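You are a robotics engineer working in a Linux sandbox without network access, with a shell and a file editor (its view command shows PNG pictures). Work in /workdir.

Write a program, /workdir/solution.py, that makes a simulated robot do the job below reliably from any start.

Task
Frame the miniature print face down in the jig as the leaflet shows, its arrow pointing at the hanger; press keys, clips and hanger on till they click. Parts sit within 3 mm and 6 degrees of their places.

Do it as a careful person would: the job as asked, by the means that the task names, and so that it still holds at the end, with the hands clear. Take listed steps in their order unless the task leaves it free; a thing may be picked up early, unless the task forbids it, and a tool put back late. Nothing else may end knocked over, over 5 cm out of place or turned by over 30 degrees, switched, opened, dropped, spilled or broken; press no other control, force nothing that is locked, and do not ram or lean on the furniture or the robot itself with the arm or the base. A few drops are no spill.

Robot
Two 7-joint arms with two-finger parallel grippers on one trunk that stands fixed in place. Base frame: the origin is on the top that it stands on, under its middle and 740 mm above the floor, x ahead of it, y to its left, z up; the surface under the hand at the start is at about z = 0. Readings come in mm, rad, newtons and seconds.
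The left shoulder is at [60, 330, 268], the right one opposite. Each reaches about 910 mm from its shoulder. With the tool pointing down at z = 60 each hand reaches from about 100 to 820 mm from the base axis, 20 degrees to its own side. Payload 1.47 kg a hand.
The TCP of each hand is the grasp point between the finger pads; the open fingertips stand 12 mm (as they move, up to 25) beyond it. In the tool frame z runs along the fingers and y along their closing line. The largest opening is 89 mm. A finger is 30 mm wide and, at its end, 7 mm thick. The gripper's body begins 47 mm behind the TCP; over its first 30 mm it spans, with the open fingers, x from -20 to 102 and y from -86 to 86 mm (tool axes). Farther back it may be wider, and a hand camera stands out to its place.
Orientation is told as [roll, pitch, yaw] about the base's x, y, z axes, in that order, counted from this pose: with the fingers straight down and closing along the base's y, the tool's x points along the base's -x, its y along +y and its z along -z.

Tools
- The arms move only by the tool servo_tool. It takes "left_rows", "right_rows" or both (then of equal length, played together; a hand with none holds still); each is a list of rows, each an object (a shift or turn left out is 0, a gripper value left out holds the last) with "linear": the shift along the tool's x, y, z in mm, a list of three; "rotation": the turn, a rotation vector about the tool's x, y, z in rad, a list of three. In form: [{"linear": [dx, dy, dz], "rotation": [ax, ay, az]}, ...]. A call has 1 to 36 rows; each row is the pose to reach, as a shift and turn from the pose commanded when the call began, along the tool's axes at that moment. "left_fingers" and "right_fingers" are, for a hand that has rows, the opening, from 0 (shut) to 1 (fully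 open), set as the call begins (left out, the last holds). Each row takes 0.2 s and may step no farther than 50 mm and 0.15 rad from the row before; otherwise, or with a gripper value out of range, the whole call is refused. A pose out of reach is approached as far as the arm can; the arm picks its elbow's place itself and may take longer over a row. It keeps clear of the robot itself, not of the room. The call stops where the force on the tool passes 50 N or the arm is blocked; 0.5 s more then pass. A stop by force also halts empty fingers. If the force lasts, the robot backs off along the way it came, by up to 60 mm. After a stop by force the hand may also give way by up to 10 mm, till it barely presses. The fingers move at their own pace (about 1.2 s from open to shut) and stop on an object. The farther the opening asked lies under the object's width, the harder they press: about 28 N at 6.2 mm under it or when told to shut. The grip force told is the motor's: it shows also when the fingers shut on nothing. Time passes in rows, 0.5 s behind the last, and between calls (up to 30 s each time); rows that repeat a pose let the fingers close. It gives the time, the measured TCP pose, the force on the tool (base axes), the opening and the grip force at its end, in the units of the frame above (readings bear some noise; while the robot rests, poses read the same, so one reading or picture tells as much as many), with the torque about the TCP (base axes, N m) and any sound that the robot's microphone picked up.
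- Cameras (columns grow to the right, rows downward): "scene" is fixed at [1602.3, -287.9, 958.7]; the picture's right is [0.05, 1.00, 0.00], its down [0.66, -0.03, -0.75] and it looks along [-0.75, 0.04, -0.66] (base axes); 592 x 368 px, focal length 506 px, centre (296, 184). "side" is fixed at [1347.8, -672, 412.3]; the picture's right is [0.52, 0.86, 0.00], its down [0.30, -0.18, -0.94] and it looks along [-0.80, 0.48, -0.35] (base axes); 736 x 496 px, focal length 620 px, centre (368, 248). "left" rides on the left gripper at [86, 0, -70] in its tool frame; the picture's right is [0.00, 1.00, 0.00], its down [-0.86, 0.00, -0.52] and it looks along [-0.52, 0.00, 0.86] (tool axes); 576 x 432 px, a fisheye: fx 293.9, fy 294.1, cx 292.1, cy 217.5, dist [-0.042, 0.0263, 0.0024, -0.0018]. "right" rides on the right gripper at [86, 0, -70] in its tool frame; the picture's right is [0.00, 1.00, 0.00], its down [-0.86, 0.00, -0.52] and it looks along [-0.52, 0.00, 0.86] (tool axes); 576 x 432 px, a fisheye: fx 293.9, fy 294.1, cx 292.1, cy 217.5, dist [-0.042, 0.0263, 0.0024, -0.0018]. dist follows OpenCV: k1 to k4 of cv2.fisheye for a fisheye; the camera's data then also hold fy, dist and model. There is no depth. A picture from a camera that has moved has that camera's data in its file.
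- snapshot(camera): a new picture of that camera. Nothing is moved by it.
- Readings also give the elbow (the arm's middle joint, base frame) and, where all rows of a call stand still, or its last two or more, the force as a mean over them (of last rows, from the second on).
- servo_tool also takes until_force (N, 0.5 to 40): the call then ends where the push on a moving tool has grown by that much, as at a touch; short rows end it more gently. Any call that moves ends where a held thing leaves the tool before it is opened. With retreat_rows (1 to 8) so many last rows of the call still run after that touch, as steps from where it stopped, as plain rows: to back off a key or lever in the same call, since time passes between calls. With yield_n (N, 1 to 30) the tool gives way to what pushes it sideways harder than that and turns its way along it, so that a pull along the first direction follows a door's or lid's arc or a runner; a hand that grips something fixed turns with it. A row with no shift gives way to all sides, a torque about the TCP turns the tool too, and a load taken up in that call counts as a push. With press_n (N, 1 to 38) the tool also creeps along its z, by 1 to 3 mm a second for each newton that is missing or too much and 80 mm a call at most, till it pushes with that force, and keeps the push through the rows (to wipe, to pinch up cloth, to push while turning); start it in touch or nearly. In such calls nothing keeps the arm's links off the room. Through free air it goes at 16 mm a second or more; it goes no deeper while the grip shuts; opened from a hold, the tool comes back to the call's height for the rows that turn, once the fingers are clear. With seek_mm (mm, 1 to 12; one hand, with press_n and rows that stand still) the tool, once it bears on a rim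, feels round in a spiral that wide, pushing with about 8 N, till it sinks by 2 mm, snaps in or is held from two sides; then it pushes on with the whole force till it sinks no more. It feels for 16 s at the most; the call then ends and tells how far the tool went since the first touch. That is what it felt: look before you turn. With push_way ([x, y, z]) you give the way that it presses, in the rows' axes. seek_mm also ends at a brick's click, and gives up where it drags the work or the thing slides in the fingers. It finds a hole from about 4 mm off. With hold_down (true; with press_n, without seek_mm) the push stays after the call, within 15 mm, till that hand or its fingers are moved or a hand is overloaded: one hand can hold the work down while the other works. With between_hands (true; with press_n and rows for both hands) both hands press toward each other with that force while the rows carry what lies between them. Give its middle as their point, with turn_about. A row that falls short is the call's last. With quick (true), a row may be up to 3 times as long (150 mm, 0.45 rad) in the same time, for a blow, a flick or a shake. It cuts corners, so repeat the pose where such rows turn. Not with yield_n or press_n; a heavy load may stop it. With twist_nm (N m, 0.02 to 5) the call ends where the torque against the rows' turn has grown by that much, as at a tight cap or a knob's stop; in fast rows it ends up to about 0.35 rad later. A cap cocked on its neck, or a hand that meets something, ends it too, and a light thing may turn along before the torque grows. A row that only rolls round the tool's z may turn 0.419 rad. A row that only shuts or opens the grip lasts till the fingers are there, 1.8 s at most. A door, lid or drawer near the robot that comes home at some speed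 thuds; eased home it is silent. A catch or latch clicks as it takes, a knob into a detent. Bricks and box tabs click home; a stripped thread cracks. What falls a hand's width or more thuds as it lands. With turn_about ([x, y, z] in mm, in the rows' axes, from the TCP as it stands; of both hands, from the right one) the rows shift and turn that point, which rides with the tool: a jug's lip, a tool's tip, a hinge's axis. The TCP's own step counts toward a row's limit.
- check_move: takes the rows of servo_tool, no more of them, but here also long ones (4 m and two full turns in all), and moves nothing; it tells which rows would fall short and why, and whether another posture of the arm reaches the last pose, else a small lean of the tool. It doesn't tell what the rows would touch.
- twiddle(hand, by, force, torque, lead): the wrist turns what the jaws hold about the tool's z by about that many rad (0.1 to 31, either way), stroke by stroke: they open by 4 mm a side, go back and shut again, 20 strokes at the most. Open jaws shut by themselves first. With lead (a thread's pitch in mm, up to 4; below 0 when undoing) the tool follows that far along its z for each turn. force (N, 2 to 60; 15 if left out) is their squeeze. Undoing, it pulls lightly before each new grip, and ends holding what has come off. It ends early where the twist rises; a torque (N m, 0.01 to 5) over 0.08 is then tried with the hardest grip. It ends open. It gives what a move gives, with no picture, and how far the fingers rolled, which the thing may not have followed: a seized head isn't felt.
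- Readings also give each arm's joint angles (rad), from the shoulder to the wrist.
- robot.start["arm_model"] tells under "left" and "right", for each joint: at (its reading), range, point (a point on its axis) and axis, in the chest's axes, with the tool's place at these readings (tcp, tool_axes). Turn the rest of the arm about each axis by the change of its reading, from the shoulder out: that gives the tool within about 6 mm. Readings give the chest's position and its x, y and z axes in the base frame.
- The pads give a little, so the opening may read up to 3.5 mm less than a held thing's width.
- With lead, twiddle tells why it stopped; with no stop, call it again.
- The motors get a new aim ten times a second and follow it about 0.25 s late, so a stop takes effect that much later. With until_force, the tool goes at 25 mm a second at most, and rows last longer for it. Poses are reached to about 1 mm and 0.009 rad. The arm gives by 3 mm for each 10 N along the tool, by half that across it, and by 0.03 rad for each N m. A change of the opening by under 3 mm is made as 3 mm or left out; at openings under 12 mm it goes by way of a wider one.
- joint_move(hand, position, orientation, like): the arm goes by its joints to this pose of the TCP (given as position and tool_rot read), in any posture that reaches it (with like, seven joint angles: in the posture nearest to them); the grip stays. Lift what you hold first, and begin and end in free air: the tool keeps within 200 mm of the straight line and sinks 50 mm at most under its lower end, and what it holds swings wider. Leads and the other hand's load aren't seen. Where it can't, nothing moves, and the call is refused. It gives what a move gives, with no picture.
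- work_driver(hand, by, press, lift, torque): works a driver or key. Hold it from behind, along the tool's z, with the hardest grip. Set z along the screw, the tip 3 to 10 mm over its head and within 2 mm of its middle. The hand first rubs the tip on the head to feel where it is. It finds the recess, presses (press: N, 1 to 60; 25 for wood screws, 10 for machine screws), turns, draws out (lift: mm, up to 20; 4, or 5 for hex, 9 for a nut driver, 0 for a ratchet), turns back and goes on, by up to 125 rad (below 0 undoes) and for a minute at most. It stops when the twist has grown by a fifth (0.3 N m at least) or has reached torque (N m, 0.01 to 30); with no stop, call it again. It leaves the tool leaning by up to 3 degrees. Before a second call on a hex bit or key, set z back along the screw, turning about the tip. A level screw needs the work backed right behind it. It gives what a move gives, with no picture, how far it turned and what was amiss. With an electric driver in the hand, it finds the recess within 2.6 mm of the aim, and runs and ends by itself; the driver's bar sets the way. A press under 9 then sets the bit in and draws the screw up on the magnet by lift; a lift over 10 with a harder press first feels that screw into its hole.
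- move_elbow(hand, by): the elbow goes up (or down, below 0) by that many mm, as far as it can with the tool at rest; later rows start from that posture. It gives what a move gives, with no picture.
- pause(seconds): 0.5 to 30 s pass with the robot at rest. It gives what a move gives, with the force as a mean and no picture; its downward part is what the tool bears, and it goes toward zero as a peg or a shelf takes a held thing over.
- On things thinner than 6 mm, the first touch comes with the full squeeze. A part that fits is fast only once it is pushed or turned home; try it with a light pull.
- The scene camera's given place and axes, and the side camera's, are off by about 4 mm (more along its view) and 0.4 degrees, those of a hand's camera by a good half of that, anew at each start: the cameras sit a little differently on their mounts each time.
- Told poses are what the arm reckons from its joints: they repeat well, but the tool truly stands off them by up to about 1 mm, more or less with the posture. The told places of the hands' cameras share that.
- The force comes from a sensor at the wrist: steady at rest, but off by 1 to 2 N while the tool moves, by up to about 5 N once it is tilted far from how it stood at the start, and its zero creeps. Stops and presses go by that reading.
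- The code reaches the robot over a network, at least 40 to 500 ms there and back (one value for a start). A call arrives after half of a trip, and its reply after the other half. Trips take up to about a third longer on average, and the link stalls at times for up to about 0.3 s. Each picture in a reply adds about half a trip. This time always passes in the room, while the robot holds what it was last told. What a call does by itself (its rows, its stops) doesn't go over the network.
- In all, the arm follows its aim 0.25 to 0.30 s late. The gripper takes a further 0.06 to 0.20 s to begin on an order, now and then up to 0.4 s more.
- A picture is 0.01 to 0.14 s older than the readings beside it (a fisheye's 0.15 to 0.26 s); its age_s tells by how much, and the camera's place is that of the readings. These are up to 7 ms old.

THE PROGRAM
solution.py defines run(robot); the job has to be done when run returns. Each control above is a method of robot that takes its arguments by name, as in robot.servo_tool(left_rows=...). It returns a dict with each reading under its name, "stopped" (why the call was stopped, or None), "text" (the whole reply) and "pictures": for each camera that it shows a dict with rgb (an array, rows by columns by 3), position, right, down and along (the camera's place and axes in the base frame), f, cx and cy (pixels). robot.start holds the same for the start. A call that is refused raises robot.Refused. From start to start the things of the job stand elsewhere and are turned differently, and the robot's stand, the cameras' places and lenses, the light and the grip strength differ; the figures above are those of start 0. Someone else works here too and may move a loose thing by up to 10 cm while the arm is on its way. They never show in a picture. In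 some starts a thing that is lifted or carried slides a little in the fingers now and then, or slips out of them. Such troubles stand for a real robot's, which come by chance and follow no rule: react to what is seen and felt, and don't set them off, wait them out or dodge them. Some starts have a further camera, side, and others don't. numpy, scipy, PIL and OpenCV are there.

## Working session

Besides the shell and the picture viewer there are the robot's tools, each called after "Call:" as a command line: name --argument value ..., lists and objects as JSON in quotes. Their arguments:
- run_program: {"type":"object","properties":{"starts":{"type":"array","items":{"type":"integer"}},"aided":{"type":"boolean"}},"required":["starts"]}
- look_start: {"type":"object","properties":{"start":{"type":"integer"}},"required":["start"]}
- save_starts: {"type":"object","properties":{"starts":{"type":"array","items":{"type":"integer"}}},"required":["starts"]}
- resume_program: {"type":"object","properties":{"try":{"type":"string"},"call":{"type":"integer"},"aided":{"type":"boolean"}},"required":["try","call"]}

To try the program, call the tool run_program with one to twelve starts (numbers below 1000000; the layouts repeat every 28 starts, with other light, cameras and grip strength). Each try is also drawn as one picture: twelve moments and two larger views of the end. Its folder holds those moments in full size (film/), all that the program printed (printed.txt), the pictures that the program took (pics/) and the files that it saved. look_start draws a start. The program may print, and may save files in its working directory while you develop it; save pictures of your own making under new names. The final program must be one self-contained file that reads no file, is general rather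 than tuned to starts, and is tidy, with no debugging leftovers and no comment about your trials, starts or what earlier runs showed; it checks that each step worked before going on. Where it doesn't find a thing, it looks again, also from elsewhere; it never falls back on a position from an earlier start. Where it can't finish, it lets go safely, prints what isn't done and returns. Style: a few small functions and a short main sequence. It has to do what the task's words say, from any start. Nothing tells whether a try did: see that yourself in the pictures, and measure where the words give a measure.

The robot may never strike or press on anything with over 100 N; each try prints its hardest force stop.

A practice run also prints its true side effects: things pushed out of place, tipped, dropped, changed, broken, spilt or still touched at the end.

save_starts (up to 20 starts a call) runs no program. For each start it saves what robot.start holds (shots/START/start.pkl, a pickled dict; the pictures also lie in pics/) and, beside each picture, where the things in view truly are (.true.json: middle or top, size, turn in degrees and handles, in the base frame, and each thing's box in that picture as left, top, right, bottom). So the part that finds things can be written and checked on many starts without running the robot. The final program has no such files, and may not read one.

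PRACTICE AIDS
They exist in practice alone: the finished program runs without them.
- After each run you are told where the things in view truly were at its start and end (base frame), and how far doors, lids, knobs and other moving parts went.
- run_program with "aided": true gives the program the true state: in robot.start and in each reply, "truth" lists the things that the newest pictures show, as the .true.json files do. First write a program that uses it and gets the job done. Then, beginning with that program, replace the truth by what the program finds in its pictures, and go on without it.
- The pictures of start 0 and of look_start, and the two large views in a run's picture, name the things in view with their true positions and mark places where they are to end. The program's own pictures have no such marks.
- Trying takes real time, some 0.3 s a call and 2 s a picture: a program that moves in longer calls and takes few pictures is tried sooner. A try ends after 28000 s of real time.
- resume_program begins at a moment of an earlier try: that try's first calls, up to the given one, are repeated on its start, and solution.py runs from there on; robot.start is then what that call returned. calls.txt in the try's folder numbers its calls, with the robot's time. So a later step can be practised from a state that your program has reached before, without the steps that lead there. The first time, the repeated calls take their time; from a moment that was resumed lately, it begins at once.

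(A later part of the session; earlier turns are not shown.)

```bash
cd /workdir/dev; cat p7_bench.py
```

```text
# ---------------------------------------------------------------- the bench

LEFT_PARK = pose(350, 330, 330, yaw=-0.6 * np.pi)
RIGHT_PARK = pose(80, -130, 150, np.pi / 2)
HOVER = 50.0
TILTS = (0.0, 0.3, 0.5, 0.7, 0.85, 1.0)


class Bench:
    """The two arms, the jig and all that is known about the parts. trails tells where each kind was last moved from and to,
    misses in which poses the hand has tried something that didn't get it any further."""

    def __init__(self, robot):
        self.robot, self.right, self.left = robot, Arm(robot, "right"), Arm(robot, "left")
        self.jig, self.fitted, self.loose, self.rests, self.misses = None, [], [], [], []
        self.trails = {kind: [] for kind in KIT}
        self.surveys, self.depth_error, self.flaws = 0, 0.0, []

    def find_place(self):
        """Finds the jig and the leaflet. Where the hands hide the jig, they rise and the cameras look again."""
        pictures = self.robot.start["pictures"]
        for _ in range(3):
            views = [View(picture, opening=FULL_OPEN if name in ("left", "right") else None) for name, picture in pictures.items()]
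            jig = find_jig(views)
            if jig is not None:
                break
            self.left.shift(y=60, z=70, hold=2)
            self.right.shift(z=70, hold=2)
            pictures = {name: self.robot.snapshot(camera=name)["pictures"][name] for name in pictures}
        else:
            raise Trouble("the jig is not in sight")
        self.left.leaflet = self.right.leaflet = find_leaflet(views, jig)
        self.left.travel(LEFT_PARK, floor=170)
        self.jig = calibrate(self.right, jig)
        self.fitted = [Part(PLATE, self.jig)]
        self.left.leaflet = self.right.leaflet = measure_leaflet(self.right)

    def survey(self):
        """Looks over the whole board, each time from another side, for the loose parts that aren't where they were."""
        self.right.set_opening(FULL_OPEN)
        views = survey_views(self.right, self.jig, (0, 1.3, -0.6, 0.6, -1.3)[self.surveys % 5])
        gone = [part for part in self.fitted if self.pushed_out(part, views)] + [part for part in self.loose if self.moved(part, views)]
        for part in gone:
            (self.loose if part in self.loose else self.fitted).remove(part)
            self.trails[part.kind.family] = [part.place] + self.trails[part.kind.family][:2]
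        print('gone', [part.kind.name for part in gone])
        for kind in filter(self.missing, KIT):
            for find in candidates(kind, views, self.jig, self.loose + self.fitted, self.trails[kind]):
                self.loose += self.confirmed(find, views)
                if not self.missing(kind):
                    break
        self.surveys += 1
        print('survey', ' '.join('%s:%.2f' % (p.kind.name[:8], p.score) for p in self.loose if p.kind is not BLOCK), 'missing', [k.name for k in KIT if k is not BLOCK and self.missing(k)])

    def missing(self, kind):
        return KIT[kind] > sum(part.kind.family is kind for part in self.loose + self.fitted)

    def moved(self, part, views):
        """Whether a loose part is no longer at its place. If it is, that place is brought up to date."""
        spread = (3, 3, 0.5, 0, 0, 3 / part.kind.shape.radius)
        found = fit(best_views(views, part.place[:3, 3], 4), part.kind.shape, part.place, spread, self.hiding(part))
        if found.support > 0.68:
            part.place = levelled(found.place)
        return found.support <= 0.68

    def pushed_out(self, part, views):
        """Whether a rail that no key holds yet has left its place in the jig."""
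        if part.kind not in RAILS or any(apart(key.place, part.place) < part.kind.shape.radius for key in self.frame_parts([KEY])):
            return False
        others = [(other.kind.shape, other.place) for other in self.fitted if other is not part]
        found = fit(best_views(views, part.place[:3, 3], 4), part.kind.shape, part.place, (4, 4, 1, 0.02, 0.02, 0.04), others)
        print('  rail', found.support, six_of(inv(part.place) @ found.place))
        return found.support < 0.45 or apart(found.place, part.place) > 3

    def confirmed(self, find, views):
        """The part that a find turns out to be, in a list; else an empty one. A small part may have fallen, and gets a closer look."""
        if any(mistaken(find, other) for other in self.around(find)):
            return []
        if self.surveys and find.kind in RAILS + SHEETS and find.support < 0.8:
            fits = resting_fits(find.kind, views, find.place, TRIALS[:9, :3] * (2, 6, 0), self.jig, self.around(find))
            find.place = levelled(max(fits + [find], key=lambda found: found.support).place)
        if find.kind is PRINT and any(shows_picture(view, find.place) for view in best_views(views, find.place[:3, 3], 1)):
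            find.kind = FACE_UP
        if not self.surveys or find.kind not in FALLEN:
            return [find] * bool(find.score > (0.17 if find.kind is PANE else 0.28))
        part = examine(self.right, find, self.jig, self.around(find))
        if part.kind in FALLEN[KEY] and self.trails[KEY] and apply(inv(part.place), self.trails[KEY][0][:3, 3])[0] > 0:
            part.place = part.place @ pose(yaw=np.pi)
        return [part] * bool(part.score > 0.6 and not any(mistaken(part, other) for other in self.around(part)))

    def hiding(self, part):
        """Shape and pose of all that may hide some of the part."""
        return [(other.kind.shape, other.place) for other in self.around(part) if other.place[2, 3] >= part.place[2, 3] - 3]

    def around(self, part):
        return [other for other in self.loose + self.fitted if other is not part
                and apart(other.place, part.place) < other.kind.shape.radius + part.kind.shape.radius + 70]

    def covers(self, part):
        """The loose parts that lie on this one."""
        return [other for other in self.around(part) if other in self.loose and other.kind is not BLOCK
                and overlap(part, other) > 0.01 and rests_on(other, part)]

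    def misgiving(self, hand):
        """A cost for trying once more what has failed."""
        return 35 * sum(apart(hand, miss) < 12 and abs((inv(miss) @ hand)[1, 1]) > 0.98 for miss in self.misses)

    def frame_parts(self, kinds):
        return [part for part in self.fitted if part.kind in kinds]


# ---------------------------------------------------------------- choosing grips and free spots

@dataclass
class Grip:
    """The hand's pose in a part's frame, the part's width there, and how awkward that is."""
    hand: np.ndarray
    width: float
    cost: float = 0.0


def grip_at(x, yaw, tip, width, tilt=0.0):
    """A tilted hand pinches with the fingers' lower corner."""
    corner = pose(-5 / np.tan(2 * tilt), pitch=-tilt) @ pose(15) if tilt else pose()
    return Grip(pose(x, 0, tip, yaw) @ corner @ pose(z=tip_depth(width)), width)


def finger_room(hand, width, others, spare=3.0):
    """How far the fingers, opened by the spare on each side, stay from other parts; negative where they hit one."""
    for margin in (0.5, 2, 4, 6):
        slabs = [(15, width / 2, 7, 0), (15, width / 2, 7, 8), (9, width / 2, 14, 13), (18, width / 2, 21, 32), (22, 0, 70, 68)]
        points = np.array([(x, side * y, up - tip_depth(width)) for half, inner, thick, up in slabs for side in (1, -1)
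                           for x in np.linspace(-half - margin, half + margin, 11)
                           for y in np.linspace(inner + 1, inner + spare + thick + margin, 6)])
        points = apply(hand, points)
        for other in others:
            local = apply(inv(other.place), points)
            if (local[:, 2] < other.kind.shape.span(local)[1] + 0.2).any():
                return margin - 2
    return 6


def awkwardness(arm, hand):
    """A cost for lack of room, at a pose and on the way down to it."""
    return 0.6 * (ROOMY - arm.room(hand, HOVER))


def best_grip(bench, arm, part, grips, seats=()):
    """The least awkward of the grips, for taking the part and bringing it to one of the seats; or None."""
    best = None
    for grip in sorted(grips, key=lambda grip: grip.cost):
        if best and grip.cost >= best.cost:
            break
        tips = apply(part.place @ grip.hand, np.c_[box(15, grip.width / 2), np.full(4, -tip_depth(grip.width))])
        if (tips[:, 2] < heights(tips, bench.jig, ()) - 1).any():
            continue
        fingers = finger_room(part.place @ grip.hand, grip.width, bench.around(part))
        cost = grip.cost + 1.5 * (6 - fingers) + bench.misgiving(part.place @ grip.hand)
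        if fingers < 0 or (best and cost >= best.cost):
            continue
        cost += awkwardness(arm, part.place @ grip.hand)
        if cost < 100:
            cost += min([awkwardness(arm, seat @ grip.hand) for seat in seats] or [0])
        if cost < (best.cost if best else 100):
            best = Grip(grip.hand, grip.width, cost)
    return best


def fitting_grips(kind):
    """The part's grips, the cheapest being those that leave most of it in the camera's view."""
    grips = [grip_at(*grip) for grip in kind.grips]
    for grip in grips:
        ahead = inv(grip.hand)[0, 3] - (20 if kind in SHEETS else 0)
        turn = abs(wrap(yaw_of(grip.hand), kind.shape.period if kind is CLIP else np.pi))
        grip.cost = 0.12 * abs(ahead) + 3 * turn + 40 * tilt_of(grip.hand)
    return grips


def towing_grips(arm, part):
    """Grips for which the hand may lean outward, so as to reach far, or stand off the middle of a small part, to keep off a wall."""
    outward = np.arctan2(*(part.place[:2, 3] - arm.shoulder[:2])[::-1])
    grips = []
    for tow, tilt in product(part.kind.tows, TILTS[:1] if part.kind in SHEETS else TILTS):
        turn = abs(wrap(yaw_of(part.place) + tow[1] - outward))
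        cost = 3 * tilt + tilt * turn + 0.1 * abs(tow[0]) + 9 * (tow[3] < 5)
        asides = (0, 10, -10) if part.kind.family in FALLEN and not tilt else (0,)
        if not tilt or turn < 1.3:
            grips += [Grip(grip_at(*tow, tilt).hand @ pose(aside), tow[3], cost + 0.4 * abs(aside)) for aside in asides]
    return grips


def free_spots(bench, arm, part, turns, count):
    """For each turn of the part so many places on the board where it can be put down, with their costs, the cheapest first."""
    points = ground(bench.jig @ pose(BOARD_SHIFT), BOARD_HALF, BOARD_Z, 3.0)
    free = heights(points, bench.jig, bench.loose + bench.fitted + bench.rests) <= BOARD_Z
    gaps = 3 * cv2.distanceTransform(np.uint8(free), cv2.DIST_L2, 3) * on_board(points, bench.jig, 12)
    reach, way = (np.linalg.norm(points[..., :2] - point[:2], axis=2) for point in (arm.shoulder, part.place[:3, 3]))
    spots = []
    for turn in turns:
        yaw = yaw_of(part.place) + turn
        gap = cv2.erode(gaps, np.uint8(pattern(part.kind.shape, yaw - yaw_of(bench.jig), 3.0, 5) > 0), borderValue=0)
        cost = np.where(gap > 7, 0.5 * np.maximum(35 - gap, 0) + 0.05 * np.maximum(abs(reach - 500) - 90, 0) + 0.01 * way + abs(turn), np.inf)
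        for _ in range(count):
            row, col = np.unravel_index(cost.argmin(), cost.shape)
            spots.append((cost[row, col], pose(*points[row, col], yaw)))
            cv2.circle(cost, (int(col), int(row)), 9, np.inf, -1)
    return sorted((spot for spot in spots if np.isfinite(spot[0])), key=lambda spot: spot[0])


def spot_for(bench, held):
    """The free spot where the held part is easiest to put down and to take up again."""
    arm, kind, best, least = held.arm, held.part.kind, None, 100
    now = Part(kind, held.place())
    for cost, spot in free_spots(bench, arm, now, np.arange(-8, 8) * np.pi / 8, 14):
        if cost > least - 3:
            break
        hand = held.hand_for(spot)
        cost += awkwardness(arm, hand) if finger_room(hand, held.width, bench.around(Part(kind, spot))) > 1 else np.inf
        again = cost < least and best_grip(bench, getattr(bench, kind.side), Part(kind, spot), fitting_grips(kind))
        if again and cost + again.cost * (kind not in SHEETS) < least:
            best, least = spot, cost + again.cost * (kind not in SHEETS)
    print('  spot', least)
    return held.part.place if best is None else best


def tipping_pose(bench, held):
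    """A pose in which the hand, tipped far back, can set a fallen part on a free spot."""
    arm = held.arm
    tops = cKDTree(np.vstack([footprint(other, 4.0) + (0, 0, other.kind.shape.height) for other in bench.loose + bench.fitted + bench.rests]))
    for (_, spot), turn in product(free_spots(bench, arm, held.part, [0], 120), (-1.6, 1.6, -2.1, 2.1, -1.1, 1.1, -2.6)):
        outward = np.arctan2(*(spot[:2, 3] - arm.shoulder[:2])[::-1])
        hand = pose(*spot[:3, 3], outward + turn, -1.12) @ pose(15, 0, tip_depth(held.width))
        gaps = tops.query(apply(hand, HAND_BALLS[:, :3]))[0] - HAND_BALLS[:, 3]
        if on_board(spot[:3, 3], bench.jig, 30) and gaps.min() > 4 and arm.room(hand, HOVER) > 12:
            return hand
    raise Trouble("no free spot for the %s" % held.part.kind.name)


# ---------------------------------------------------------------- handling one part

@dataclass
class Held:
    """A part in a hand, its pose in the hand's frame and its width between the fingers."""
    arm: Arm
    part: Part
    in_hand: np.ndarray
    width: float

    def __post_init__(self):
        shape = self.part.kind.shape
        corners = np.array(list(product(*zip([*shape.low, 0], [*shape.high, shape.height]))))
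        self.arm.load, self.arm.held = np.vstack([FINGERTIPS, apply(self.in_hand, corners)]), self

    def hand_for(self, place):
        return place @ inv(self.in_hand)

    def height_over(self, place):
        return (self.place() - place)[2, 3]

    def still_held(self):
        return abs(self.arm.opening - self.width) < 4 and self.arm.squeeze > 4

    def check(self):
        if not self.still_held():
            raise Trouble("the %s is not in the fingers" % self.part.kind.name)

    def locate(self, view):
        """Finds the part in a picture: it sits as it was gripped, or has slid down in the fingers. False if it isn't there."""
        kind, guess = self.part.kind, view.hand @ self.in_hand
        axes, turn = abs(self.in_hand[:3, :3].T), 0.2 if kind is CLIP else 0.015
        steady, slid = (fit([view], kind.shape, raised(guess, -down), np.r_[axes @ shifts, axes @ (0, tip, turn)])
                        for down, shifts, tip in ((0, (2.0, 1.5, 0.4), 0.02), (3.5, (0.6, 1.0, 3.5), 0.08)))
        found = slid if slid.support > steady.support + (0.08 if apart(steady.place, guess) < 1.2 else -0.05) else steady
        print('  held', 'SLID' if found is slid else '', *['%.2f %s' % (f.support, six_of(inv(guess) @ f.place) * [1, 1, 1, 57, 57, 57]) for f in (steady, slid)])
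        clear = found.support > (0.3 if kind is KEY else 0.45)
        if clear:
            self.in_hand = inv(view.hand) @ found.place
        return clear

    def release(self, spare=3.5):
        self.arm.set_opening(self.width + 2 * spare)
        self.arm.load, self.arm.held = FINGERTIPS, None

    def place(self):
        return self.arm.hand @ self.in_hand


def shut_on(arm, kind, width):
    """Sheets are held lightly, lest they buckle."""
    arm.set_opening(width - 2 if kind in SHEETS and kind is not BACKING else max(width - 7, 0))


def pick(bench, arm, part, grip):
    """Looks at the part once more, takes it and lifts it."""
    kind, others = part.kind, bench.around(part)
    if arm is bench.left:
        bench.right.travel(bench.jig @ RIGHT_PARK)
    arm.travel(raised(part.place @ grip.hand, HOVER), HOVER)
    arm.set_opening(min(grip.width + 45, FULL_OPEN))
    bench.loose.remove(part)
    bench.trails[kind.family] = [part.place]
    seen = fit([arm.look()], kind.shape, part.place, (5, 5, 0.5 if arm is bench.right else 3, 0, 0, 4 / kind.shape.radius), bench.hiding(part))
    print('  pick', kind.name, 'support %.2f' % seen.support, six_of(inv(part.place) @ seen.place)[[0, 1, 2, 5]], 'cost %.1f tilt %.1f width %d' % (grip.cost, tilt_of(grip.hand), grip.width), 'twist', arm.joints[2])
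    if seen.support < 0.5:
        raise Trouble("the %s is not where it was" % kind.name)
    if arm is bench.right:
        part.place = seen.place
    hand = part.place @ grip.hand
    bench.misses.append(hand)
    spare = 3 + np.clip(finger_room(hand, grip.width, others) - 1.5, 0, 4)
    if kind in SHEETS and tilt_of(grip.hand) > 0.1:
        hand, spare = raised(hand, -2), min(spare, 4)
    arm.glide(raised(hand, 22), opening=grip.width + 2 * spare, hold=4)
    arm.glide(hand, speed=25, until_force=4, hold=1)
    if (arm.hand - part.place @ grip.hand)[2, 3] > 2:
        raise Trouble("the fingers met something beside the %s" % kind.name)
    shut_on(arm, kind, grip.width)
    print('  grip', arm.opening, arm.squeeze, (arm.hand - hand)[:3, 3], 'twist', arm.joints[2])
    held = Held(arm, part, inv(arm.hand) @ part.place, grip.width)
    held.in_hand[1, 3] = inv(grip.hand)[1, 3]
    held.check()
    if kind in SHEETS and abs(part.place[2, 3] - BOARD_Z - BLOCK.shape.height) < 2:
        bench.rests.append(Part(REST, part.place))
    arm.shift(z=HOVER, speed=80, hold=2)
    held.check()
    if arm is bench.right and not held.locate(arm.look()):
        arm.touch_down(HOVER + 1)
        held.release(5)
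        raise Trouble("the %s sits badly in the fingers" % kind.name)
    bench.misses.pop()
    return held


def put_down(bench, held):
    """Sets the held part on a free spot of the board."""
    arm, part = held.arm, held.part
    spot = spot_for(bench, held)
    arm.travel(held.hand_for(raised(spot, 20)), 20)
    held.check()
    arm.touch_down(22)
    print('  put down', (inv(bench.jig) @ spot)[:2, 3], held.height_over(spot))
    held.release(5)
    arm.shift(z=HOVER)
    part.place = spot
    bench.loose.append(part)


def wipe(arm, hand, way, opening=0, floor=SAFE_Z):
    """Sets the fingertips down at about this pose and draws them along by that much, or till they meet a stop."""
    arm.set_opening(opening)
    arm.travel(raised(hand, 20), 20, floor)
    arm.touch_down(23)
    arm.shift(*way, speed=20, until_force=8, hold=1)
    print('  wipe', (arm.hand - hand)[:3, 3], way, bool(arm.stopped))
    arm.shift(*-3 * way / np.linalg.norm(way))
    arm.shift(z=30)


def plucking_grips(bench, part):
    """A part's pose as if it lay level, and grips in which the fingers stand level around it, however it leans."""
    shape = part.kind.shape
    centre = pose(*(shape.low + shape.high) / 2, shape.height / 2)
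    level = pose(*(part.place @ centre)[:3, 3], yaw_of(part.place)) @ inv(centre)
    grips = [(0, yaw, shape.height / 2 - 2, 22) for yaw in np.arange(-4, 4) * np.pi / 4]
    if part.kind in RAILS + SHEETS:
        level[2, 3] = heights(footprint(part), bench.jig, bench.around(part)).min()
        width = np.ptp(apply(inv(level) @ part.place, shape.edges[:, :3])[:, 1])
        grips = both_ways((x, 0, 0.7, width, 0.25) for x in (0, 25, -25, 45, -45))
    return level, [Grip(inv(part.place) @ level @ grip_at(*grip).hand, grip[3], 9 * abs(np.sin(grip[1])) + 0.1 * abs(grip[0])) for grip in grips]


def pushes(bench, part):
    """The ways to push a part with both fingertips, which lean forward lest they climb it: merit, first pose, shift and opening."""
    others, points = bench.around(part), footprint(part, 3.0)
    level, grips = plucking_grips(bench, part)
    taken = cKDTree(np.vstack([footprint(other, 4.0)[:, :2] for other in others + bench.fitted[:1]]))
    for side, aside, slant, length in product(np.arange(4) * np.pi / 2, (0, 5, -5), (0, -0.3, 0.3), (20, 35, 55, 80)):
        line = pose(*points.mean(0)[:2], 0, yaw_of(part.place) + side) @ pose(y=aside)
        local = apply(inv(line), points)
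        opening = np.clip(np.ptp(local[:, 1]) - 20 - 4 * abs(aside), 0, 45)
        back = local[:, 0].min() - 5 - 0.25 * part.kind.shape.height
        floor = heights(apply(line, np.c_[box(2, opening / 2 + 7, back), np.zeros(4)]), bench.jig, others).max()
        hand = line @ pose(back, 0, floor, np.pi, -0.25) @ pose(15, 0, tip_depth(opening))
        edge = min(local[np.hypot(local[:, 0] - back, local[:, 1] - y).argmin(), 2] for y in (opening / 2, -opening / 2))
        way = line[:3, :3] @ (length * np.array([np.cos(slant), np.sin(slant), 0]))
        swept = points + np.linspace(0.2, 1, 5)[:, None, None] * way
        rubs = np.mean(heights(swept, bench.jig, others) > swept[..., 2] + 2)
        start = line[:3, 0] * (local[:, 0].min() - back)
        if (floor < edge + 2.5 and rubs < 0.04 and on_board(swept[-1], bench.jig, 3).all()
                and all(finger_room(pose(*share * (start + way)) @ raised(hand, 1), opening, others, 0) >= 0 for share in np.linspace(0, 1, 6))):
            room = max(finger_room(pose(*way) @ part.place @ grip.hand, grip.width, others) for grip in grips[::2])
            gap = np.minimum(taken.query(swept[-1, :, :2])[0], 20).mean()
            yield 4 * min(room, 2) + gap - 0.03 * length - 0.3 * abs(aside) - 40 * rubs, hand, start + way, opening


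def nudge(bench, part):
    """Pushes a part that the fingers can't get around to where they can."""
    arm = bench.right
    for merit, hand, way, opening in sorted(pushes(bench, part), key=lambda push: bench.misgiving(push[1]) - push[0]):
        if min(arm.room(hand, HOVER), arm.room(pose(*way) @ hand, HOVER)) > 5:
            print('  nudge', part.kind.name, merit, part.place[:3, 3], way)
            bench.loose.remove(part)
            bench.trails[part.kind.family] = [pose(*way) @ part.place, part.place]
            bench.misses.append(hand)
            return wipe(arm, hand, way, opening)
    raise Trouble("the %s can't be got at" % part.kind.name)


def pluck(bench, part):
    """Takes a part that leans or is hemmed in as well as it can be taken, so that it can settle on a free spot."""
    arm, (level, grips) = bench.right, plucking_grips(bench, part)
    grip = best_grip(bench, arm, part, grips)
    if grip is None:
        return nudge(bench, part)
    hand = part.place @ grip.hand
    bench.loose.remove(part)
    bench.misses.append(hand)
    arm.set_opening(grip.width + 6)
    arm.travel(raised(hand, 25), 25)
    arm.touch_down(28)
    for under in (2, 5, 8) if part.kind in SHEETS else (18,):
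        arm.set_opening(grip.width - under)
        if arm.squeeze > 8:
            break
    print('  pluck', part.kind.name, grip.width, arm.opening, arm.squeeze, (arm.hand - hand)[:3, 3])
    held = Held(arm, part, inv(arm.hand) @ level, max(arm.opening, 9))
    arm.shift(z=HOVER, speed=80, hold=2)
    held.check()
    put_down(bench, held)


def move_away(bench, part):
    """Takes a part that is in the way, or too far off, to a free spot within easy reach."""
    grip = best_grip(bench, bench.right, part, towing_grips(bench.right, part) + fitting_grips(part.kind))
    if grip is None:
        return pluck(bench, part)
    put_down(bench, pick(bench, bench.right, part, grip))


def set_upright(bench, part):
    """Gives a fallen part a quarter turn toward its base."""
    arm = bench.right
    grip = best_grip(bench, arm, part, fitting_grips(part.kind))
    if grip is None:
        return move_away(bench, part)
    held = pick(bench, arm, part, grip)
    arm.travel(raised(tipping_pose(bench, held), 25), 25)
    held.check()
    arm.touch_down(28)
    print('  tipped', arm.hand[:3, 3], arm.joints, arm.clearance(arm.joints))
    bench.trails[part.kind.family] = [held.place()]
    held.release(6)
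    arm.shift(z=HOVER)


def tidy(bench):
    """Surveys the board, rights what leans or has fallen over and takes what is loose off the jig."""
    for _ in range(7):
        bench.survey()
        small = [part for part in bench.loose if part.kind.family in FALLEN]
        chores = ([(pluck, part) for part in small if tilt_of(part.place) > 0.3]
                  + [(pluck, part) for part in bench.loose if part.kind in SHEETS and part.kind is not BACKING and abs(part.place[2, 1]) > 0.1]
                  + [(set_upright, part) for part in small if part.kind not in FALLEN]
                  + [(move_away, part) for part in bench.loose if part.kind is not BLOCK and overlap(part, bench.fitted[0]) > 0.05])
        if not chores:
            return
        chore, part = chores[0]
        chore(bench, part)


def take(bench, kind, seats=()):
    """Takes the handiest loose part of the kind, first clearing what lies on it or drawing it nearer."""
    arm, grips = getattr(bench, kind.side), fitting_grips(kind)
    for _ in range(4):
        parts = [part for part in bench.loose if part.kind is kind]
        free = [part for part in parts if not bench.covers(part)]
        options = [(best_grip(bench, arm, part, grips, seats), part) for part in free]
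        grip, part = min(options, key=lambda option: option[0].cost if option[0] else np.inf, default=(None, None))
        if grip and (grip.cost < 10 or kind in SHEETS or arm.room(part.place @ grip.hand) > 15):
            return pick(bench, arm, part, grip)
        tows = [(best_grip(bench, bench.right, part, towing_grips(bench.right, part)), part) for part in free]
        if any(tow for tow, _ in tows):
            move_away(bench, min(tows, key=lambda option: option[0].cost if option[0] else np.inf)[1])
        else:
            move_away(bench, obstacle(bench, kind, parts))
            bench.survey()
    raise Trouble("no %s can be got at" % kind.name)


def obstacle(bench, kind, parts):
    """The loose part that has to give way: the nearest to these, else one of them. One that wasn't found may lie under the backing."""
    movable = [other for other in bench.loose if other.kind is not BLOCK and not bench.covers(other)]
    if parts:
        outline = cKDTree(footprint(parts[0])[:, :2])
        gaps = {other: outline.query(footprint(other)[:, :2])[0].min() + 12 * (other is parts[0]) for other in movable}
        suspects = sorted((other for other in gaps if gaps[other] < 13), key=gaps.get)
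    else:
        suspects = [other for other in movable if other.kind is BACKING and other.place[2, 3] > BOARD_Z + 1]
    if not suspects:
        raise Trouble("no %s is in sight and free" % kind.name)
    return suspects[0]
```

```bash
cd /workdir/dev; cat p8_steps.py p9_main.py; cat e_steps.py exp_head.py mkexp.py
```

```text
# ---------------------------------------------------------------- bringing parts to their seats

FRAME_TOP = BOARD_Z + PLATE_H + RAIL_H


def line_up(bench, held, seats, gap):
    """Brings the held part over the handiest seat, by pictures that show it together with the frame. Returns that seat."""
    arm, kind, origin = held.arm, held.part.kind, bench.jig
    if kind in RAILS + (KEY,):
        guide = merged(bench.frame_parts(RAILS if kind is KEY else RAILS + (PLATE,)), origin)
    else:
        guide = merged([Part(Kind("frame", FRAME, None), raised(origin, PLATE_H))], origin)
    seat = inv(origin) @ min(seats, key=lambda seat: awkwardness(arm, held.hand_for(seat)))
    arm.travel(held.hand_for(raised(origin @ seat, gap + 4)), gap + 4)
    for tries in range(5):
        held.check()
        view = arm.look()
        if not held.locate(view):
            raise Trouble("the %s has slipped in the fingers" % kind.name)
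        place = view.hand @ held.in_hand
        base = fit([view], guide, origin, (2.5, 2.5, 0.5, 0, 0, 0.012), [(kind.shape, place)])
        origin = base.place
        miss = six_of(inv(raised(origin @ seat, gap)) @ place)
        print('  line', '%.2f/%d' % (base.support, base.count), 'base', six_of(inv(bench.jig) @ origin)[[0, 1, 2, 5]] * [1, 1, 1, 57], 'miss', miss * [1, 1, 1, 57, 57, 57])
        if base.support < 0.5:
            raise Trouble("the frame is not as it was left")
        if tries == 4 or (tries and max(abs(miss[0]), abs(miss[1]) + abs(miss[5]) * kind.shape.radius / 2) < 0.4):
            break
        arm.correct(held.hand_for(raised(origin @ seat, gap)))
    return origin @ seat


def lay_rail(bench, kind, seat):
    """Lowers the rail past its neighbours' mitres, then between the jig's corners."""
    held = take(bench, kind, [seat])
    arm, goal = held.arm, line_up(bench, held, [seat], RAIL_H + 5)
    arm.glide(held.hand_for(goal @ pose(0, -2, RAIL_H + 3)))
    arm.touch_down(10)
    for x, y in ((0, 0.9), (1.3, 1.3), (-1.3, 1.3), (0, 2.2), (2.4, 1.3), (-2.4, 1.3)):
        arm.glide(held.hand_for(goal @ pose(x, y, 11)), speed=60, hold=1)
        arm.touch_down(12.5)
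        print('  lower', x, y, held.height_over(goal), six_of(inv(goal) @ held.place())[:2])
        if held.height_over(goal) < 2:
            break
    else:
        raise Trouble("the rail doesn't go into the jig")
    arm.glide(held.hand_for(goal @ pose(0, -0.5)), speed=20, hold=1)
    held.release()


def put_on(bench, kind, seat):
    """Lowers a key into its pocket, or a clip or the hanger onto the pins, feeling round where it meets a rim."""
    seats = [seat] if kind is CLIP else either_way(seat)
    held = take(bench, kind, seats)
    arm, goal = held.arm, line_up(bench, held, seats, kind.shape.height + 4 if kind is KEY else 10)
    lowest = max(arm.hand[2, 3] - held.height_over(goal), FRAME_TOP + tip_depth(held.width))
    arm.touch_down(arm.hand[2, 3] - lowest + 1)
    print('  down', arm.hand[2, 3] - lowest, six_of(inv(goal) @ held.place())[:2])
    if arm.hand[2, 3] > lowest + 2.2:
        arm.press(6)
    if arm.hand[2, 3] > lowest + 2.2:
        arm.glide(arm.goal, hold=5, press_n=8, seek_mm=3)
        print('  seek', arm.hand[2, 3] - lowest, six_of(inv(goal) @ held.place())[:2], arm.stopped)
        arm.press(6)
    if arm.hand[2, 3] > lowest + 2.2 and not arm.clicks:
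        raise Trouble("the %s doesn't go into its place" % kind.name)
    held.release()


TAKING = grip_at(-20, 0, -3.0, 55)
OVER, HANGING = pose(z=2, roll=np.pi), pose(pitch=np.pi / 2)


def meeting_place(bench, given):
    """Where the hands can meet with most room: the print stands upright there, its face toward the left hand."""
    places = [pose(x, y, z, turn) @ frame((0, 0, 0), np.c_[(0, 0, 1), (1, 0, 0), (0, 1, 0)])
              for x, y, z, turn in product((380, 440), (0, 60), (170, 220), (0, -0.4))]
    return max(places, key=lambda place: min(bench.left.room(given.hand_for(place)), bench.right.room(place @ OVER @ TAKING.hand),
                                             bench.right.room(place @ OVER @ raised(TAKING.hand, 70))))


def swing_up(arm, hand):
    """Goes to a pose with the fingers level, by way of one with the fingers down."""
    arm.travel(hand @ pose(z=40) @ HANGING)
    if not arm.glide(hand, hold=2):
        raise Trouble("the %s arm was stopped on its way" % arm.side)
    print('  swung', arm.joints, arm.clearance(arm.joints), six_of(inv(hand) @ arm.hand))


def turn_print_over(bench):
    """The left hand lifts the print and offers its back to the right hand."""
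    left, right = bench.left, bench.right
    given = take(bench, FACE_UP)
    if given.in_hand[0, 0] < 0:
        given.in_hand = given.in_hand @ pose(yaw=np.pi)
    place = meeting_place(bench, given)
    print('  meet', place[:3, 3])
    swing_up(left, given.hand_for(place))
    given.check()
    place = place @ OVER
    swing_up(right, place @ raised(TAKING.hand, 70))
    for gap in (30, 0):
        seen = fit([right.look()], PRINT.shape, place, (6, 5, 5, 0.03, 0.03, 0.03))
        print('  offered %.2f' % seen.support, six_of(inv(place) @ seen.place) * [1, 1, 1, 57, 57, 57])
        if seen.support < 0.45:
            raise Trouble("the print is not in the left hand")
        place = seen.place
        right.glide(place @ raised(TAKING.hand, gap), speed=50, opening=67, hold=3)
    shut_on(right, PRINT, 55)
    held = Held(right, Part(PRINT, place), inv(right.hand) @ place, 55)
    held.check()
    given.release(7)
    left.glide(left.goal @ pose(z=70))
    left.glide(left.goal @ pose(z=60) @ HANGING)
    left.travel(LEFT_PARK, floor=100)
    right.glide(right.goal @ HANGING)
    print('  after', left.joints, right.joints)
    return held


def lay_sheet(bench, kind, seat):
    """Lowers a sheet into the frame as far as the fingers go. The print's arrow and the backing's pins point the same way."""
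    seats = either_way(seat)
    face_up = kind is PRINT and not any(part.kind is PRINT for part in bench.loose)
    held = turn_print_over(bench) if face_up else take(bench, kind, seats)
    if kind in (PRINT, BACKING):
        held.check()
        view = held.arm.look()
        if kind is PRINT and shows_picture(view, view.hand @ held.in_hand):
            raise Trouble("the print is face up")
        held.in_hand, seats = inv(view.hand) @ top_end(kind, view, view.hand @ held.in_hand), [seat]
    arm, goal = held.arm, line_up(bench, held, seats, FRAME_TOP - seat[2, 3] + 4)
    arm.touch_down(arm.hand[2, 3] - tip_depth(held.width) - FRAME_TOP + 1)
    print('  lower', arm.hand[2, 3] - tip_depth(held.width) - FRAME_TOP, six_of(inv(goal) @ held.place())[:2])
    held.release(3)


# ---------------------------------------------------------------- seating and checking them

def back_off(arm):
    """Raises the empty hand straight up from the frame and opens it."""
    arm.glide(pose(*arm.goal[:2, 3], FRAME_TOP + 55, yaw_of(arm.goal)))
    arm.glide(raised(arm.goal, 15), opening=FULL_OPEN, hold=7)


def inspect(bench, kind, seat):
    """Backs off and checks that a part lies in its seat. Returns its pose."""
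    back_off(bench.right)
    others = [(other.kind.shape, other.place) for other in bench.frame_parts(RAILS)]
    spread = (3, 3, 2, 0.02, 0.02, 0.4 if kind is CLIP else 3 / kind.shape.radius)
    view = bench.right.look()
    found = fit([view], kind.shape, seat, spread, others)
    if kind is KEY:
        dark = read(key_colour(*tints(view, bench.jig)), view.project(footprint(Part(KEY, raised(seat, KEY.shape.height)), 1.0)))
        print('  dark', dark.mean())
        found.support *= dark.mean() > 0.4
    miss = six_of(inv(seat) @ found.place)
    print('  result', kind.name, '%.2f/%d' % (found.support, found.count), miss * [1, 1, 1, 57, 57, 57])
    if found.support < 0.5 or abs(miss[:3]).max() > (2.5 if kind in RAILS else 4):
        raise Trouble("the %s is not in its place" % kind.name)
    return found.place


def press_home(bench, kind, seat):
    """Presses on a key, a clip or the hanger with the shut fingertips till it clicks. One that stands on a rim is rubbed round first."""
    arm, proud = bench.right, False
    top = pose(*seat[:2, 3], seat[2, 3] + kind.shape.height + tip_depth(0), yaw_of(arm.goal))
    for aside in (0, 2, -2):
        if arm.clicks:
            break
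        arm.shift(z=top[2, 3] + 17 - arm.hand[2, 3])
        arm.glide(raised(top, 17) @ pose(y=aside), opening=0, hold=3 + int(arm.opening / 14))
        arm.touch_down(19)
        print('  top', (arm.hand - top)[:3, 3])
        proud = (arm.hand - top)[2, 3] > (9 if kind is KEY else 5)
        if not proud:
            arm.press(14, 22, 30, 38, 38)
        elif aside > 0:
            arm.glide(arm.goal, hold=5, press_n=6, seek_mm=3)
            arm.press(2)
    back_off(arm)
    if proud and not arm.clicks:
        raise Trouble("the %s stands too high to be pressed" % kind.name)
    if not arm.clicks:
        inspect(bench, kind, seat)
        bench.flaws.append("a %s didn't click" % kind.name)


def aim_clip(bench, seat, slack):
    """Turns a clip on its pin till its tongue points straight inward."""
    arm = bench.right
    for _ in range(3):
        place = inspect(bench, CLIP, seat)
        error = wrap(yaw_of(place) - yaw_of(seat))
        if abs(error) < slack:
            return True
        hand = pose(*place[:2, 3], seat[2, 3] + 5 + tip_depth(12), yaw_of(arm.goal) + error)
        arm.glide(raised(hand, 20), opening=20, hold=6)
        arm.glide(hand, speed=25, until_force=4, hold=1)
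        shut_on(arm, CLIP, 12)
        arm.glide(arm.goal @ pose(yaw=-error), hold=3, twist_nm=0.4)
        print('  turned', error * 57, arm.stopped, arm.squeeze, arm.opening)
        arm.set_opening(20)
    return False


def fasten_clip(bench, kind, seat):
    aim_clip(bench, seat, 0.04)
    press_home(bench, kind, seat)
    if not aim_clip(bench, seat, 0.07):
        bench.flaws.append("a clip may stand askew")


def lies_flat(bench, kind, seat):
    """Feels with the open fingers whether both ends of a sheet lie at its depth in the frame."""
    arm, top = bench.right, seat[2, 3] + kind.shape.prisms[0][2] + tip_depth(FULL_OPEN) - 0.9
    probe = min(either_way(pose(*seat[:2, 3], top, yaw_of(seat) + np.pi / 2)), key=lambda hand: awkwardness(arm, hand))
    back_off(arm)
    arm.travel(raised(probe, 25), 25, FRAME_TOP + 15)
    arm.touch_down(arm.hand[2, 3] - top + 4)
    gap = arm.hand[2, 3] - top - bench.depth_error
    print('  probe', gap, bench.depth_error)
    back_off(arm)
    if gap < (-2.2 if kind in (PANE, BACKING) else -1.1):
        raise Trouble("the %s is not in the frame" % kind.name)
    bench.depth_error += gap * (gap < 2.5)
    return gap < 2.5


def tuck_in(arm, seat):
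    """Wipes along the frame's back toward the opening from all four sides, for a sheet that hangs on its rim."""
    for x, y, way in ((22, 28, np.pi / 2), (-22, -28, -np.pi / 2), (60.5, -20, 0), (-60.5, 20, np.pi)):
        rim = pose(*apply(seat, (x, y, 0))[:2], FRAME_TOP + tip_depth(0), yaw_of(seat) + way)
        hand = min(either_way(rim @ pose(21, yaw=np.pi / 2)), key=lambda hand: awkwardness(arm, hand))
        wipe(arm, hand, -15.5 * rim[:3, 0], floor=FRAME_TOP + 20)


def seat_sheet(bench, kind, seat):
    for _ in range(2):
        if lies_flat(bench, kind, seat):
            return
        bench.right.look()  # DEBUG
        tuck_in(bench.right, seat)
    if not lies_flat(bench, kind, seat):
        raise Trouble("the %s hangs on the frame's rim" % kind.name)


# ---------------------------------------------------------------- the job

TRIES_PER_STEP = 8
STEPS = ([(kind, seat, lay_rail, inspect) for kind, seat in RAIL_SEATS]
         + [(KEY, seat, put_on, press_home) for seat in KEY_SEATS]
         + [(kind, seat, lay_sheet, seat_sheet) for kind, seat in SHEET_SEATS.items()]
         + [(CLIP, seat, put_on, fasten_clip) for seat in CLIP_SEATS]
         + [(HANGER, HANGER_SEAT, put_on, press_home)])


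def steps_left(bench):
    return [step for step in STEPS
            if not any(part.kind is step[0] and apart(part.place, bench.jig @ step[1]) < 1 for part in bench.fitted)]


def lost_over(arm, seat):
    """Whether the hand has just lost its part right over the seat, so that it may have fallen into place."""
    if not arm.held or arm.held.still_held():
        return False
    miss = inv(seat) @ arm.hand @ arm.held.in_hand
    return np.hypot(*miss[:2, 3]) < 6 and miss[2, 3] < 40 and abs(yaw_of(miss @ miss)) < 0.2


def fit_part(bench, kind, seat, bring, finish):
    arm, seat = bench.right, bench.jig @ seat
    arm.clicks = 0
    try:
        bring(bench, kind, seat)
    except Trouble:
        if not lost_over(arm, seat):
            raise
        print('  lost over the seat')
        arm.held.release()
    bench.trails[kind].append(seat)
    finish(bench, kind, seat)
    bench.fitted.append(Part(kind, seat))
    bench.misses.clear()


def let_go(bench):
    """Frees both hands: what they still hold is laid on the board."""
    for arm in (bench.left, bench.right):
        if arm.held and not arm.held.still_held():
            print('  lost at', arm.held.place()[:3, 3])
            bench.trails[arm.held.part.kind.family].append(arm.held.place())
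            arm.load, arm.held = FINGERTIPS, None
        if tilt_of(arm.hand) > 1.2:
            arm.glide(arm.goal @ pose(z=60) @ HANGING)
        arm.shift(z=max(0, 110 - arm.hand[2, 3]))
    for arm in (bench.left, bench.right):
        if arm.held:
            put_down(bench, arm.held)
        arm.set_opening(FULL_OPEN)
        if arm is bench.left and apart(arm.hand, LEFT_PARK) > 20:
            arm.travel(LEFT_PARK, floor=100)


def do_next_step(bench):
    """Fits one more part. After a mishap it frees the hands, looks over the board and tries again."""
    for attempt in range(TRIES_PER_STEP):
        try:
            if attempt:
                let_go(bench)
                tidy(bench)
            return fit_part(bench, *steps_left(bench)[0])
        except (Trouble, bench.robot.Refused) as trouble:
            print("TROUBLE %s" % trouble, bench.robot.n)  # DEBUG
            bench.right.look()  # DEBUG
            reason = trouble
    raise Trouble(reason)


def give_up(bench):
    """Leaves the hands empty and clear. What can't be brought to a free spot is set down right under the hand."""
    with suppress(Trouble, bench.robot.Refused):
        let_go(bench)
    for arm in (bench.left, bench.right):
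        if arm.held:
            arm.touch_down(arm.hand[2, 3])
            arm.held.release()
            arm.shift(z=80)


def run(robot):
    bench = Bench(robot)
    try:
        bench.find_place()
        bench.survey()
        while steps_left(bench):
            do_next_step(bench)
    except (Trouble, robot.Refused) as trouble:
        bench.flaws.append("%s, so these are not fitted: %s" % (trouble, ", ".join(step[0].name for step in steps_left(bench))))
        if bench.fitted:
            give_up(bench)
    for flaw in bench.flaws:
        print("Not done: " + flaw)
FAULTS=globals().get('FAULTS',0);PLAN={};NOW=[0]
def drop(held,why):
    a=held.arm;w=a.opening;print('FAULT',why,held.part.kind.name,np.round(apply(inv(B.jig),(a.hand@held.in_hand)[:3,3])))
    a.set_opening(w+16);a.set_opening(max(w-7,0));raise Trouble('dropped')
_line=line_up
def line_up(b,held,seats,gap):
    f=PLAN.pop(NOW[0],None);a=held.arm
    if f=='lift': drop(held,f)
    if f=='transit':
        p=a.hand@held.in_hand;u=RNG.uniform(.3,.95);q=pose(*(p[:2,3]*(1-u)+u*seats[0][:2,3]),SAFE_Z+8,yaw_of(p)+RNG.uniform(-.6,.6))
        a.travel(held.hand_for(q));drop(held,f)
    if f=='edge':
        p=a.hand@held.in_hand;U=np.linspace(0,1,50)[:,None];Q=p[:2,3]*(1-U)+U*seats[0][:2,3];J=abs(apply(inv(b.jig),np.c_[Q,0*U]))[:,:2]
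        i=np.argmax((J<np.array([106.7,74.1])+RNG.uniform(-12,25)*min(1,held.part.kind.shape.radius/40)).all(1))
        a.travel(held.hand_for(pose(*Q[i],SAFE_Z+2,yaw_of(p)+U[i,0]*wrap(yaw_of(seats[0])-yaw_of(p),np.pi))));drop(held,f)
    if f=='topple': a.travel(raised(tipping_pose(b,held),25+RNG.uniform(0,30)),25);drop(held,f)
    g=_line(b,held,seats,gap)
    if f=='line': a.shift(*RNG.uniform(-2,2,2),4,hold=1);drop(held,f)
    if f=='offset':
        m=pose(*(RNG.uniform(1.2,3.5,2)*RNG.choice([-1,1],2)*RNG.permutation([1,RNG.choice([0,1])])));print('FAULT offset',m[:2,3]);a.correct(held.hand_for(raised(g@m,gap)))
    if f in('turn','snapped'):
        print('FAULT',f);a.correct(held.hand_for(raised(g@pose(yaw=RNG.choice([-.16,.16])),gap)));SKIP[:]=[1]*(f=='snapped')
    return g
SKIP=[];_aim=aim_clip
def aim_clip(b,seat,slack):
    if SKIP: SKIP.pop();return
    return _aim(b,seat,slack)
_swing=swing_up
def swing_up(arm,hand):
    _swing(arm,hand)
    if PLAN.get(NOW[0])=='hand' and arm.held: PLAN.pop(NOW[0]);drop(arm.held,'hand')
def run(robot):
    global B,RNG
    RNG=np.random.default_rng(int(abs(np.sum(robot.start['pictures']['scene']['position']))*100)+FAULTS)
    if FAULTS:
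        c=lambda x:x[RNG.integers(len(x))]
        PLAN[c([0,1,2,3])]=c(['lift','transit','transit','line']);PLAN[c([4,5,6,7])]=c(['transit','line','topple'])
        s=RNG.permutation([8,9,10,11])
        for k in s[:2]: PLAN[int(k)]=c(['lift','transit','transit','transit','line']+['hand']*3*int(k==10))
        s=RNG.permutation([12,13,14,15]);PLAN[int(s[0])]=c(['snapped','','']);PLAN[c([int(s[1]),16])]=c(['transit','line','topple'])
        if FAULTS>=10:
            PLAN.clear()
            for k in(c([0,1,2,3]),8,9,10,11,c([12,13,14,15]),16): PLAN[k]='edge'
            PLAN[c([4,5,6,7])]=c(['line','line','edge'])
        if FAULTS>=20:
            PLAN.clear()
            for k in list(RNG.permutation([8,9,10,11])[:2])+list(RNG.permutation([c([0,1,2,3]),c([4,5,6,7]),c([12,13,14,15]),16])[:2]): PLAN[int(k)]=c(['edge','edge','transit'])
        print('PLAN',PLAN)
    robot=Counted(robot,STATE['call'] if STATE else 0)
    try:
        if STATE: b=restore(robot,STATE)
        else: b=Bench(robot);b.find_place()
        B=b
        if not STATE or RESURVEY: b.survey()
        while steps_left(b):
            n=NOW[0]=[s is steps_left(b)[0] for s in STEPS].index(True)
            if n>LAST: break
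            dump(b,'s%d'%n);print('STEP',n,STEPS[n][0].name,'call',robot.n)
            do_next_step(b)
    except Trouble as e: print('Not done',e)
    except Exception as e: print('CRASH',traceback.format_exc())
    dump(b,'s99')
    try:
        if steps_left(b): give_up(b)
    except Exception as e: print('CRASH',traceback.format_exc())
    print('DONE',len(b.fitted)-1,b.flaws)

import pickle,copy,traceback,builtins
np.set_printoptions(precision=2,suppress=True,linewidth=200)
LOG=open('log.txt','w');LOOKS=[];SHORT=[]
def print(*a):
    builtins.print(*a,file=LOG);LOG.flush()
    if str(a[0]).startswith(('CRASH','DONE','Not done','Done')): builtins.print(' '.join(map(str,a))[-400:])
_note=Arm._note
def _n2(s,r):
    _note(s,r)
    x=[l[:130] for l in s.text.split('\n') if not l.startswith(('time_s','left_','right_','chest','right joints','left joints','hardest','stops so','the right tool went')) and 'as much as was asked' not in l and 'it sank and bears' not in l]
    if x and r is not s.robot.start: print('   !!',x)
Arm._note=_n2
_look=Arm.look
def _l2(s):
    v=_look(s);h=s.held
    LOOKS.append(dict(side=s.side,call=s.robot.n,mount=s.mount,opening=s.opening,offset=np.mean(s.offsets,0),kind=h and h.part.kind.name,in_hand=h and h.in_hand,lens={k:x for k,x in v.lens.items() if k!='rgb'}))
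    pickle.dump(LOOKS,open('looks.pkl','wb'));print('   #%d'%(len(LOOKS)-1))
    return v
Arm.look=_l2
class Counted:
    def __init__(s,r,n=0): s.r,s.n,s.start,s.Refused=r,n,r.start,r.Refused
    def __getattr__(s,k):
        def f(**a):
            out=getattr(s.r,k)(**a);s.n+=1;return out
        return f
def dump(b,name):
    arms={a.side:{k:v for k,v in vars(a).items() if k not in('robot','held')} for a in(b.right,b.left)}
    pickle.dump(dict(jig=b.jig,arms=arms,call=b.right.robot.n,depth_error=b.depth_error,**{k:[(p.kind.name,p.place) for p in getattr(b,k)] for k in('loose','fitted','rests')}),open(name+'.pkl','wb'))
def restore(robot,d):
    K={k.name:k for k in list(KIT)+[PLATE,REST,FACE_UP]+sum(FALLEN.values(),[])};b=Bench.__new__(Bench);b.surveys=1;b.flaws=[];b.misses=[];b.trails={k:[] for k in KIT};b.robot=robot;b.depth_error=d.get('depth_error',0.);b.jig=np.array(d['jig'])
    for s in('right','left'):
        a=Arm.__new__(Arm);a.clicks=0;vars(a).update(copy.deepcopy(d['arms'][s]));a.robot=robot;a.held=None;setattr(b,s,a)
        if abs(a.joints-robot.start[s+'_joint angles']).max()>.01: a._note(robot.start);a.goal=a.hand
    for k in('loose','fitted','rests'): setattr(b,k,[Part(K[n],np.array(p)) for n,p in d.get(k,[])])
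    return b
import sys,pickle,base64,subprocess,glob,numpy as np
# usage: mkexp.py body.py [run:step] [NAME=value ...]
subprocess.run(['sh','/workdir/dev/mk.sh'],cwd='/workdir/dev')
s=open('/workdir/dev/sol.py').read()+open('/workdir/dev/exp_head.py').read()+'STATE=None;RESURVEY=0;LAST=99\n'
for a in sys.argv[2:]:
    if '=' in a: s+=a+'\n';continue
    r,n=a.split(':');d=sorted(glob.glob('/workdir/runs/%s'%r))[-1];st=pickle.load(open(d+'/s%s.pkl'%n,'rb'));print('resume',d.split('/')[-1],'at call',st['call'])
    s+='import base64\nSTATE=pickle.loads(base64.b64decode(%r))\n'%base64.b64encode(pickle.dumps(st))
open('/workdir/solution.py','w').write(s+open(sys.argv[1]).read())
```

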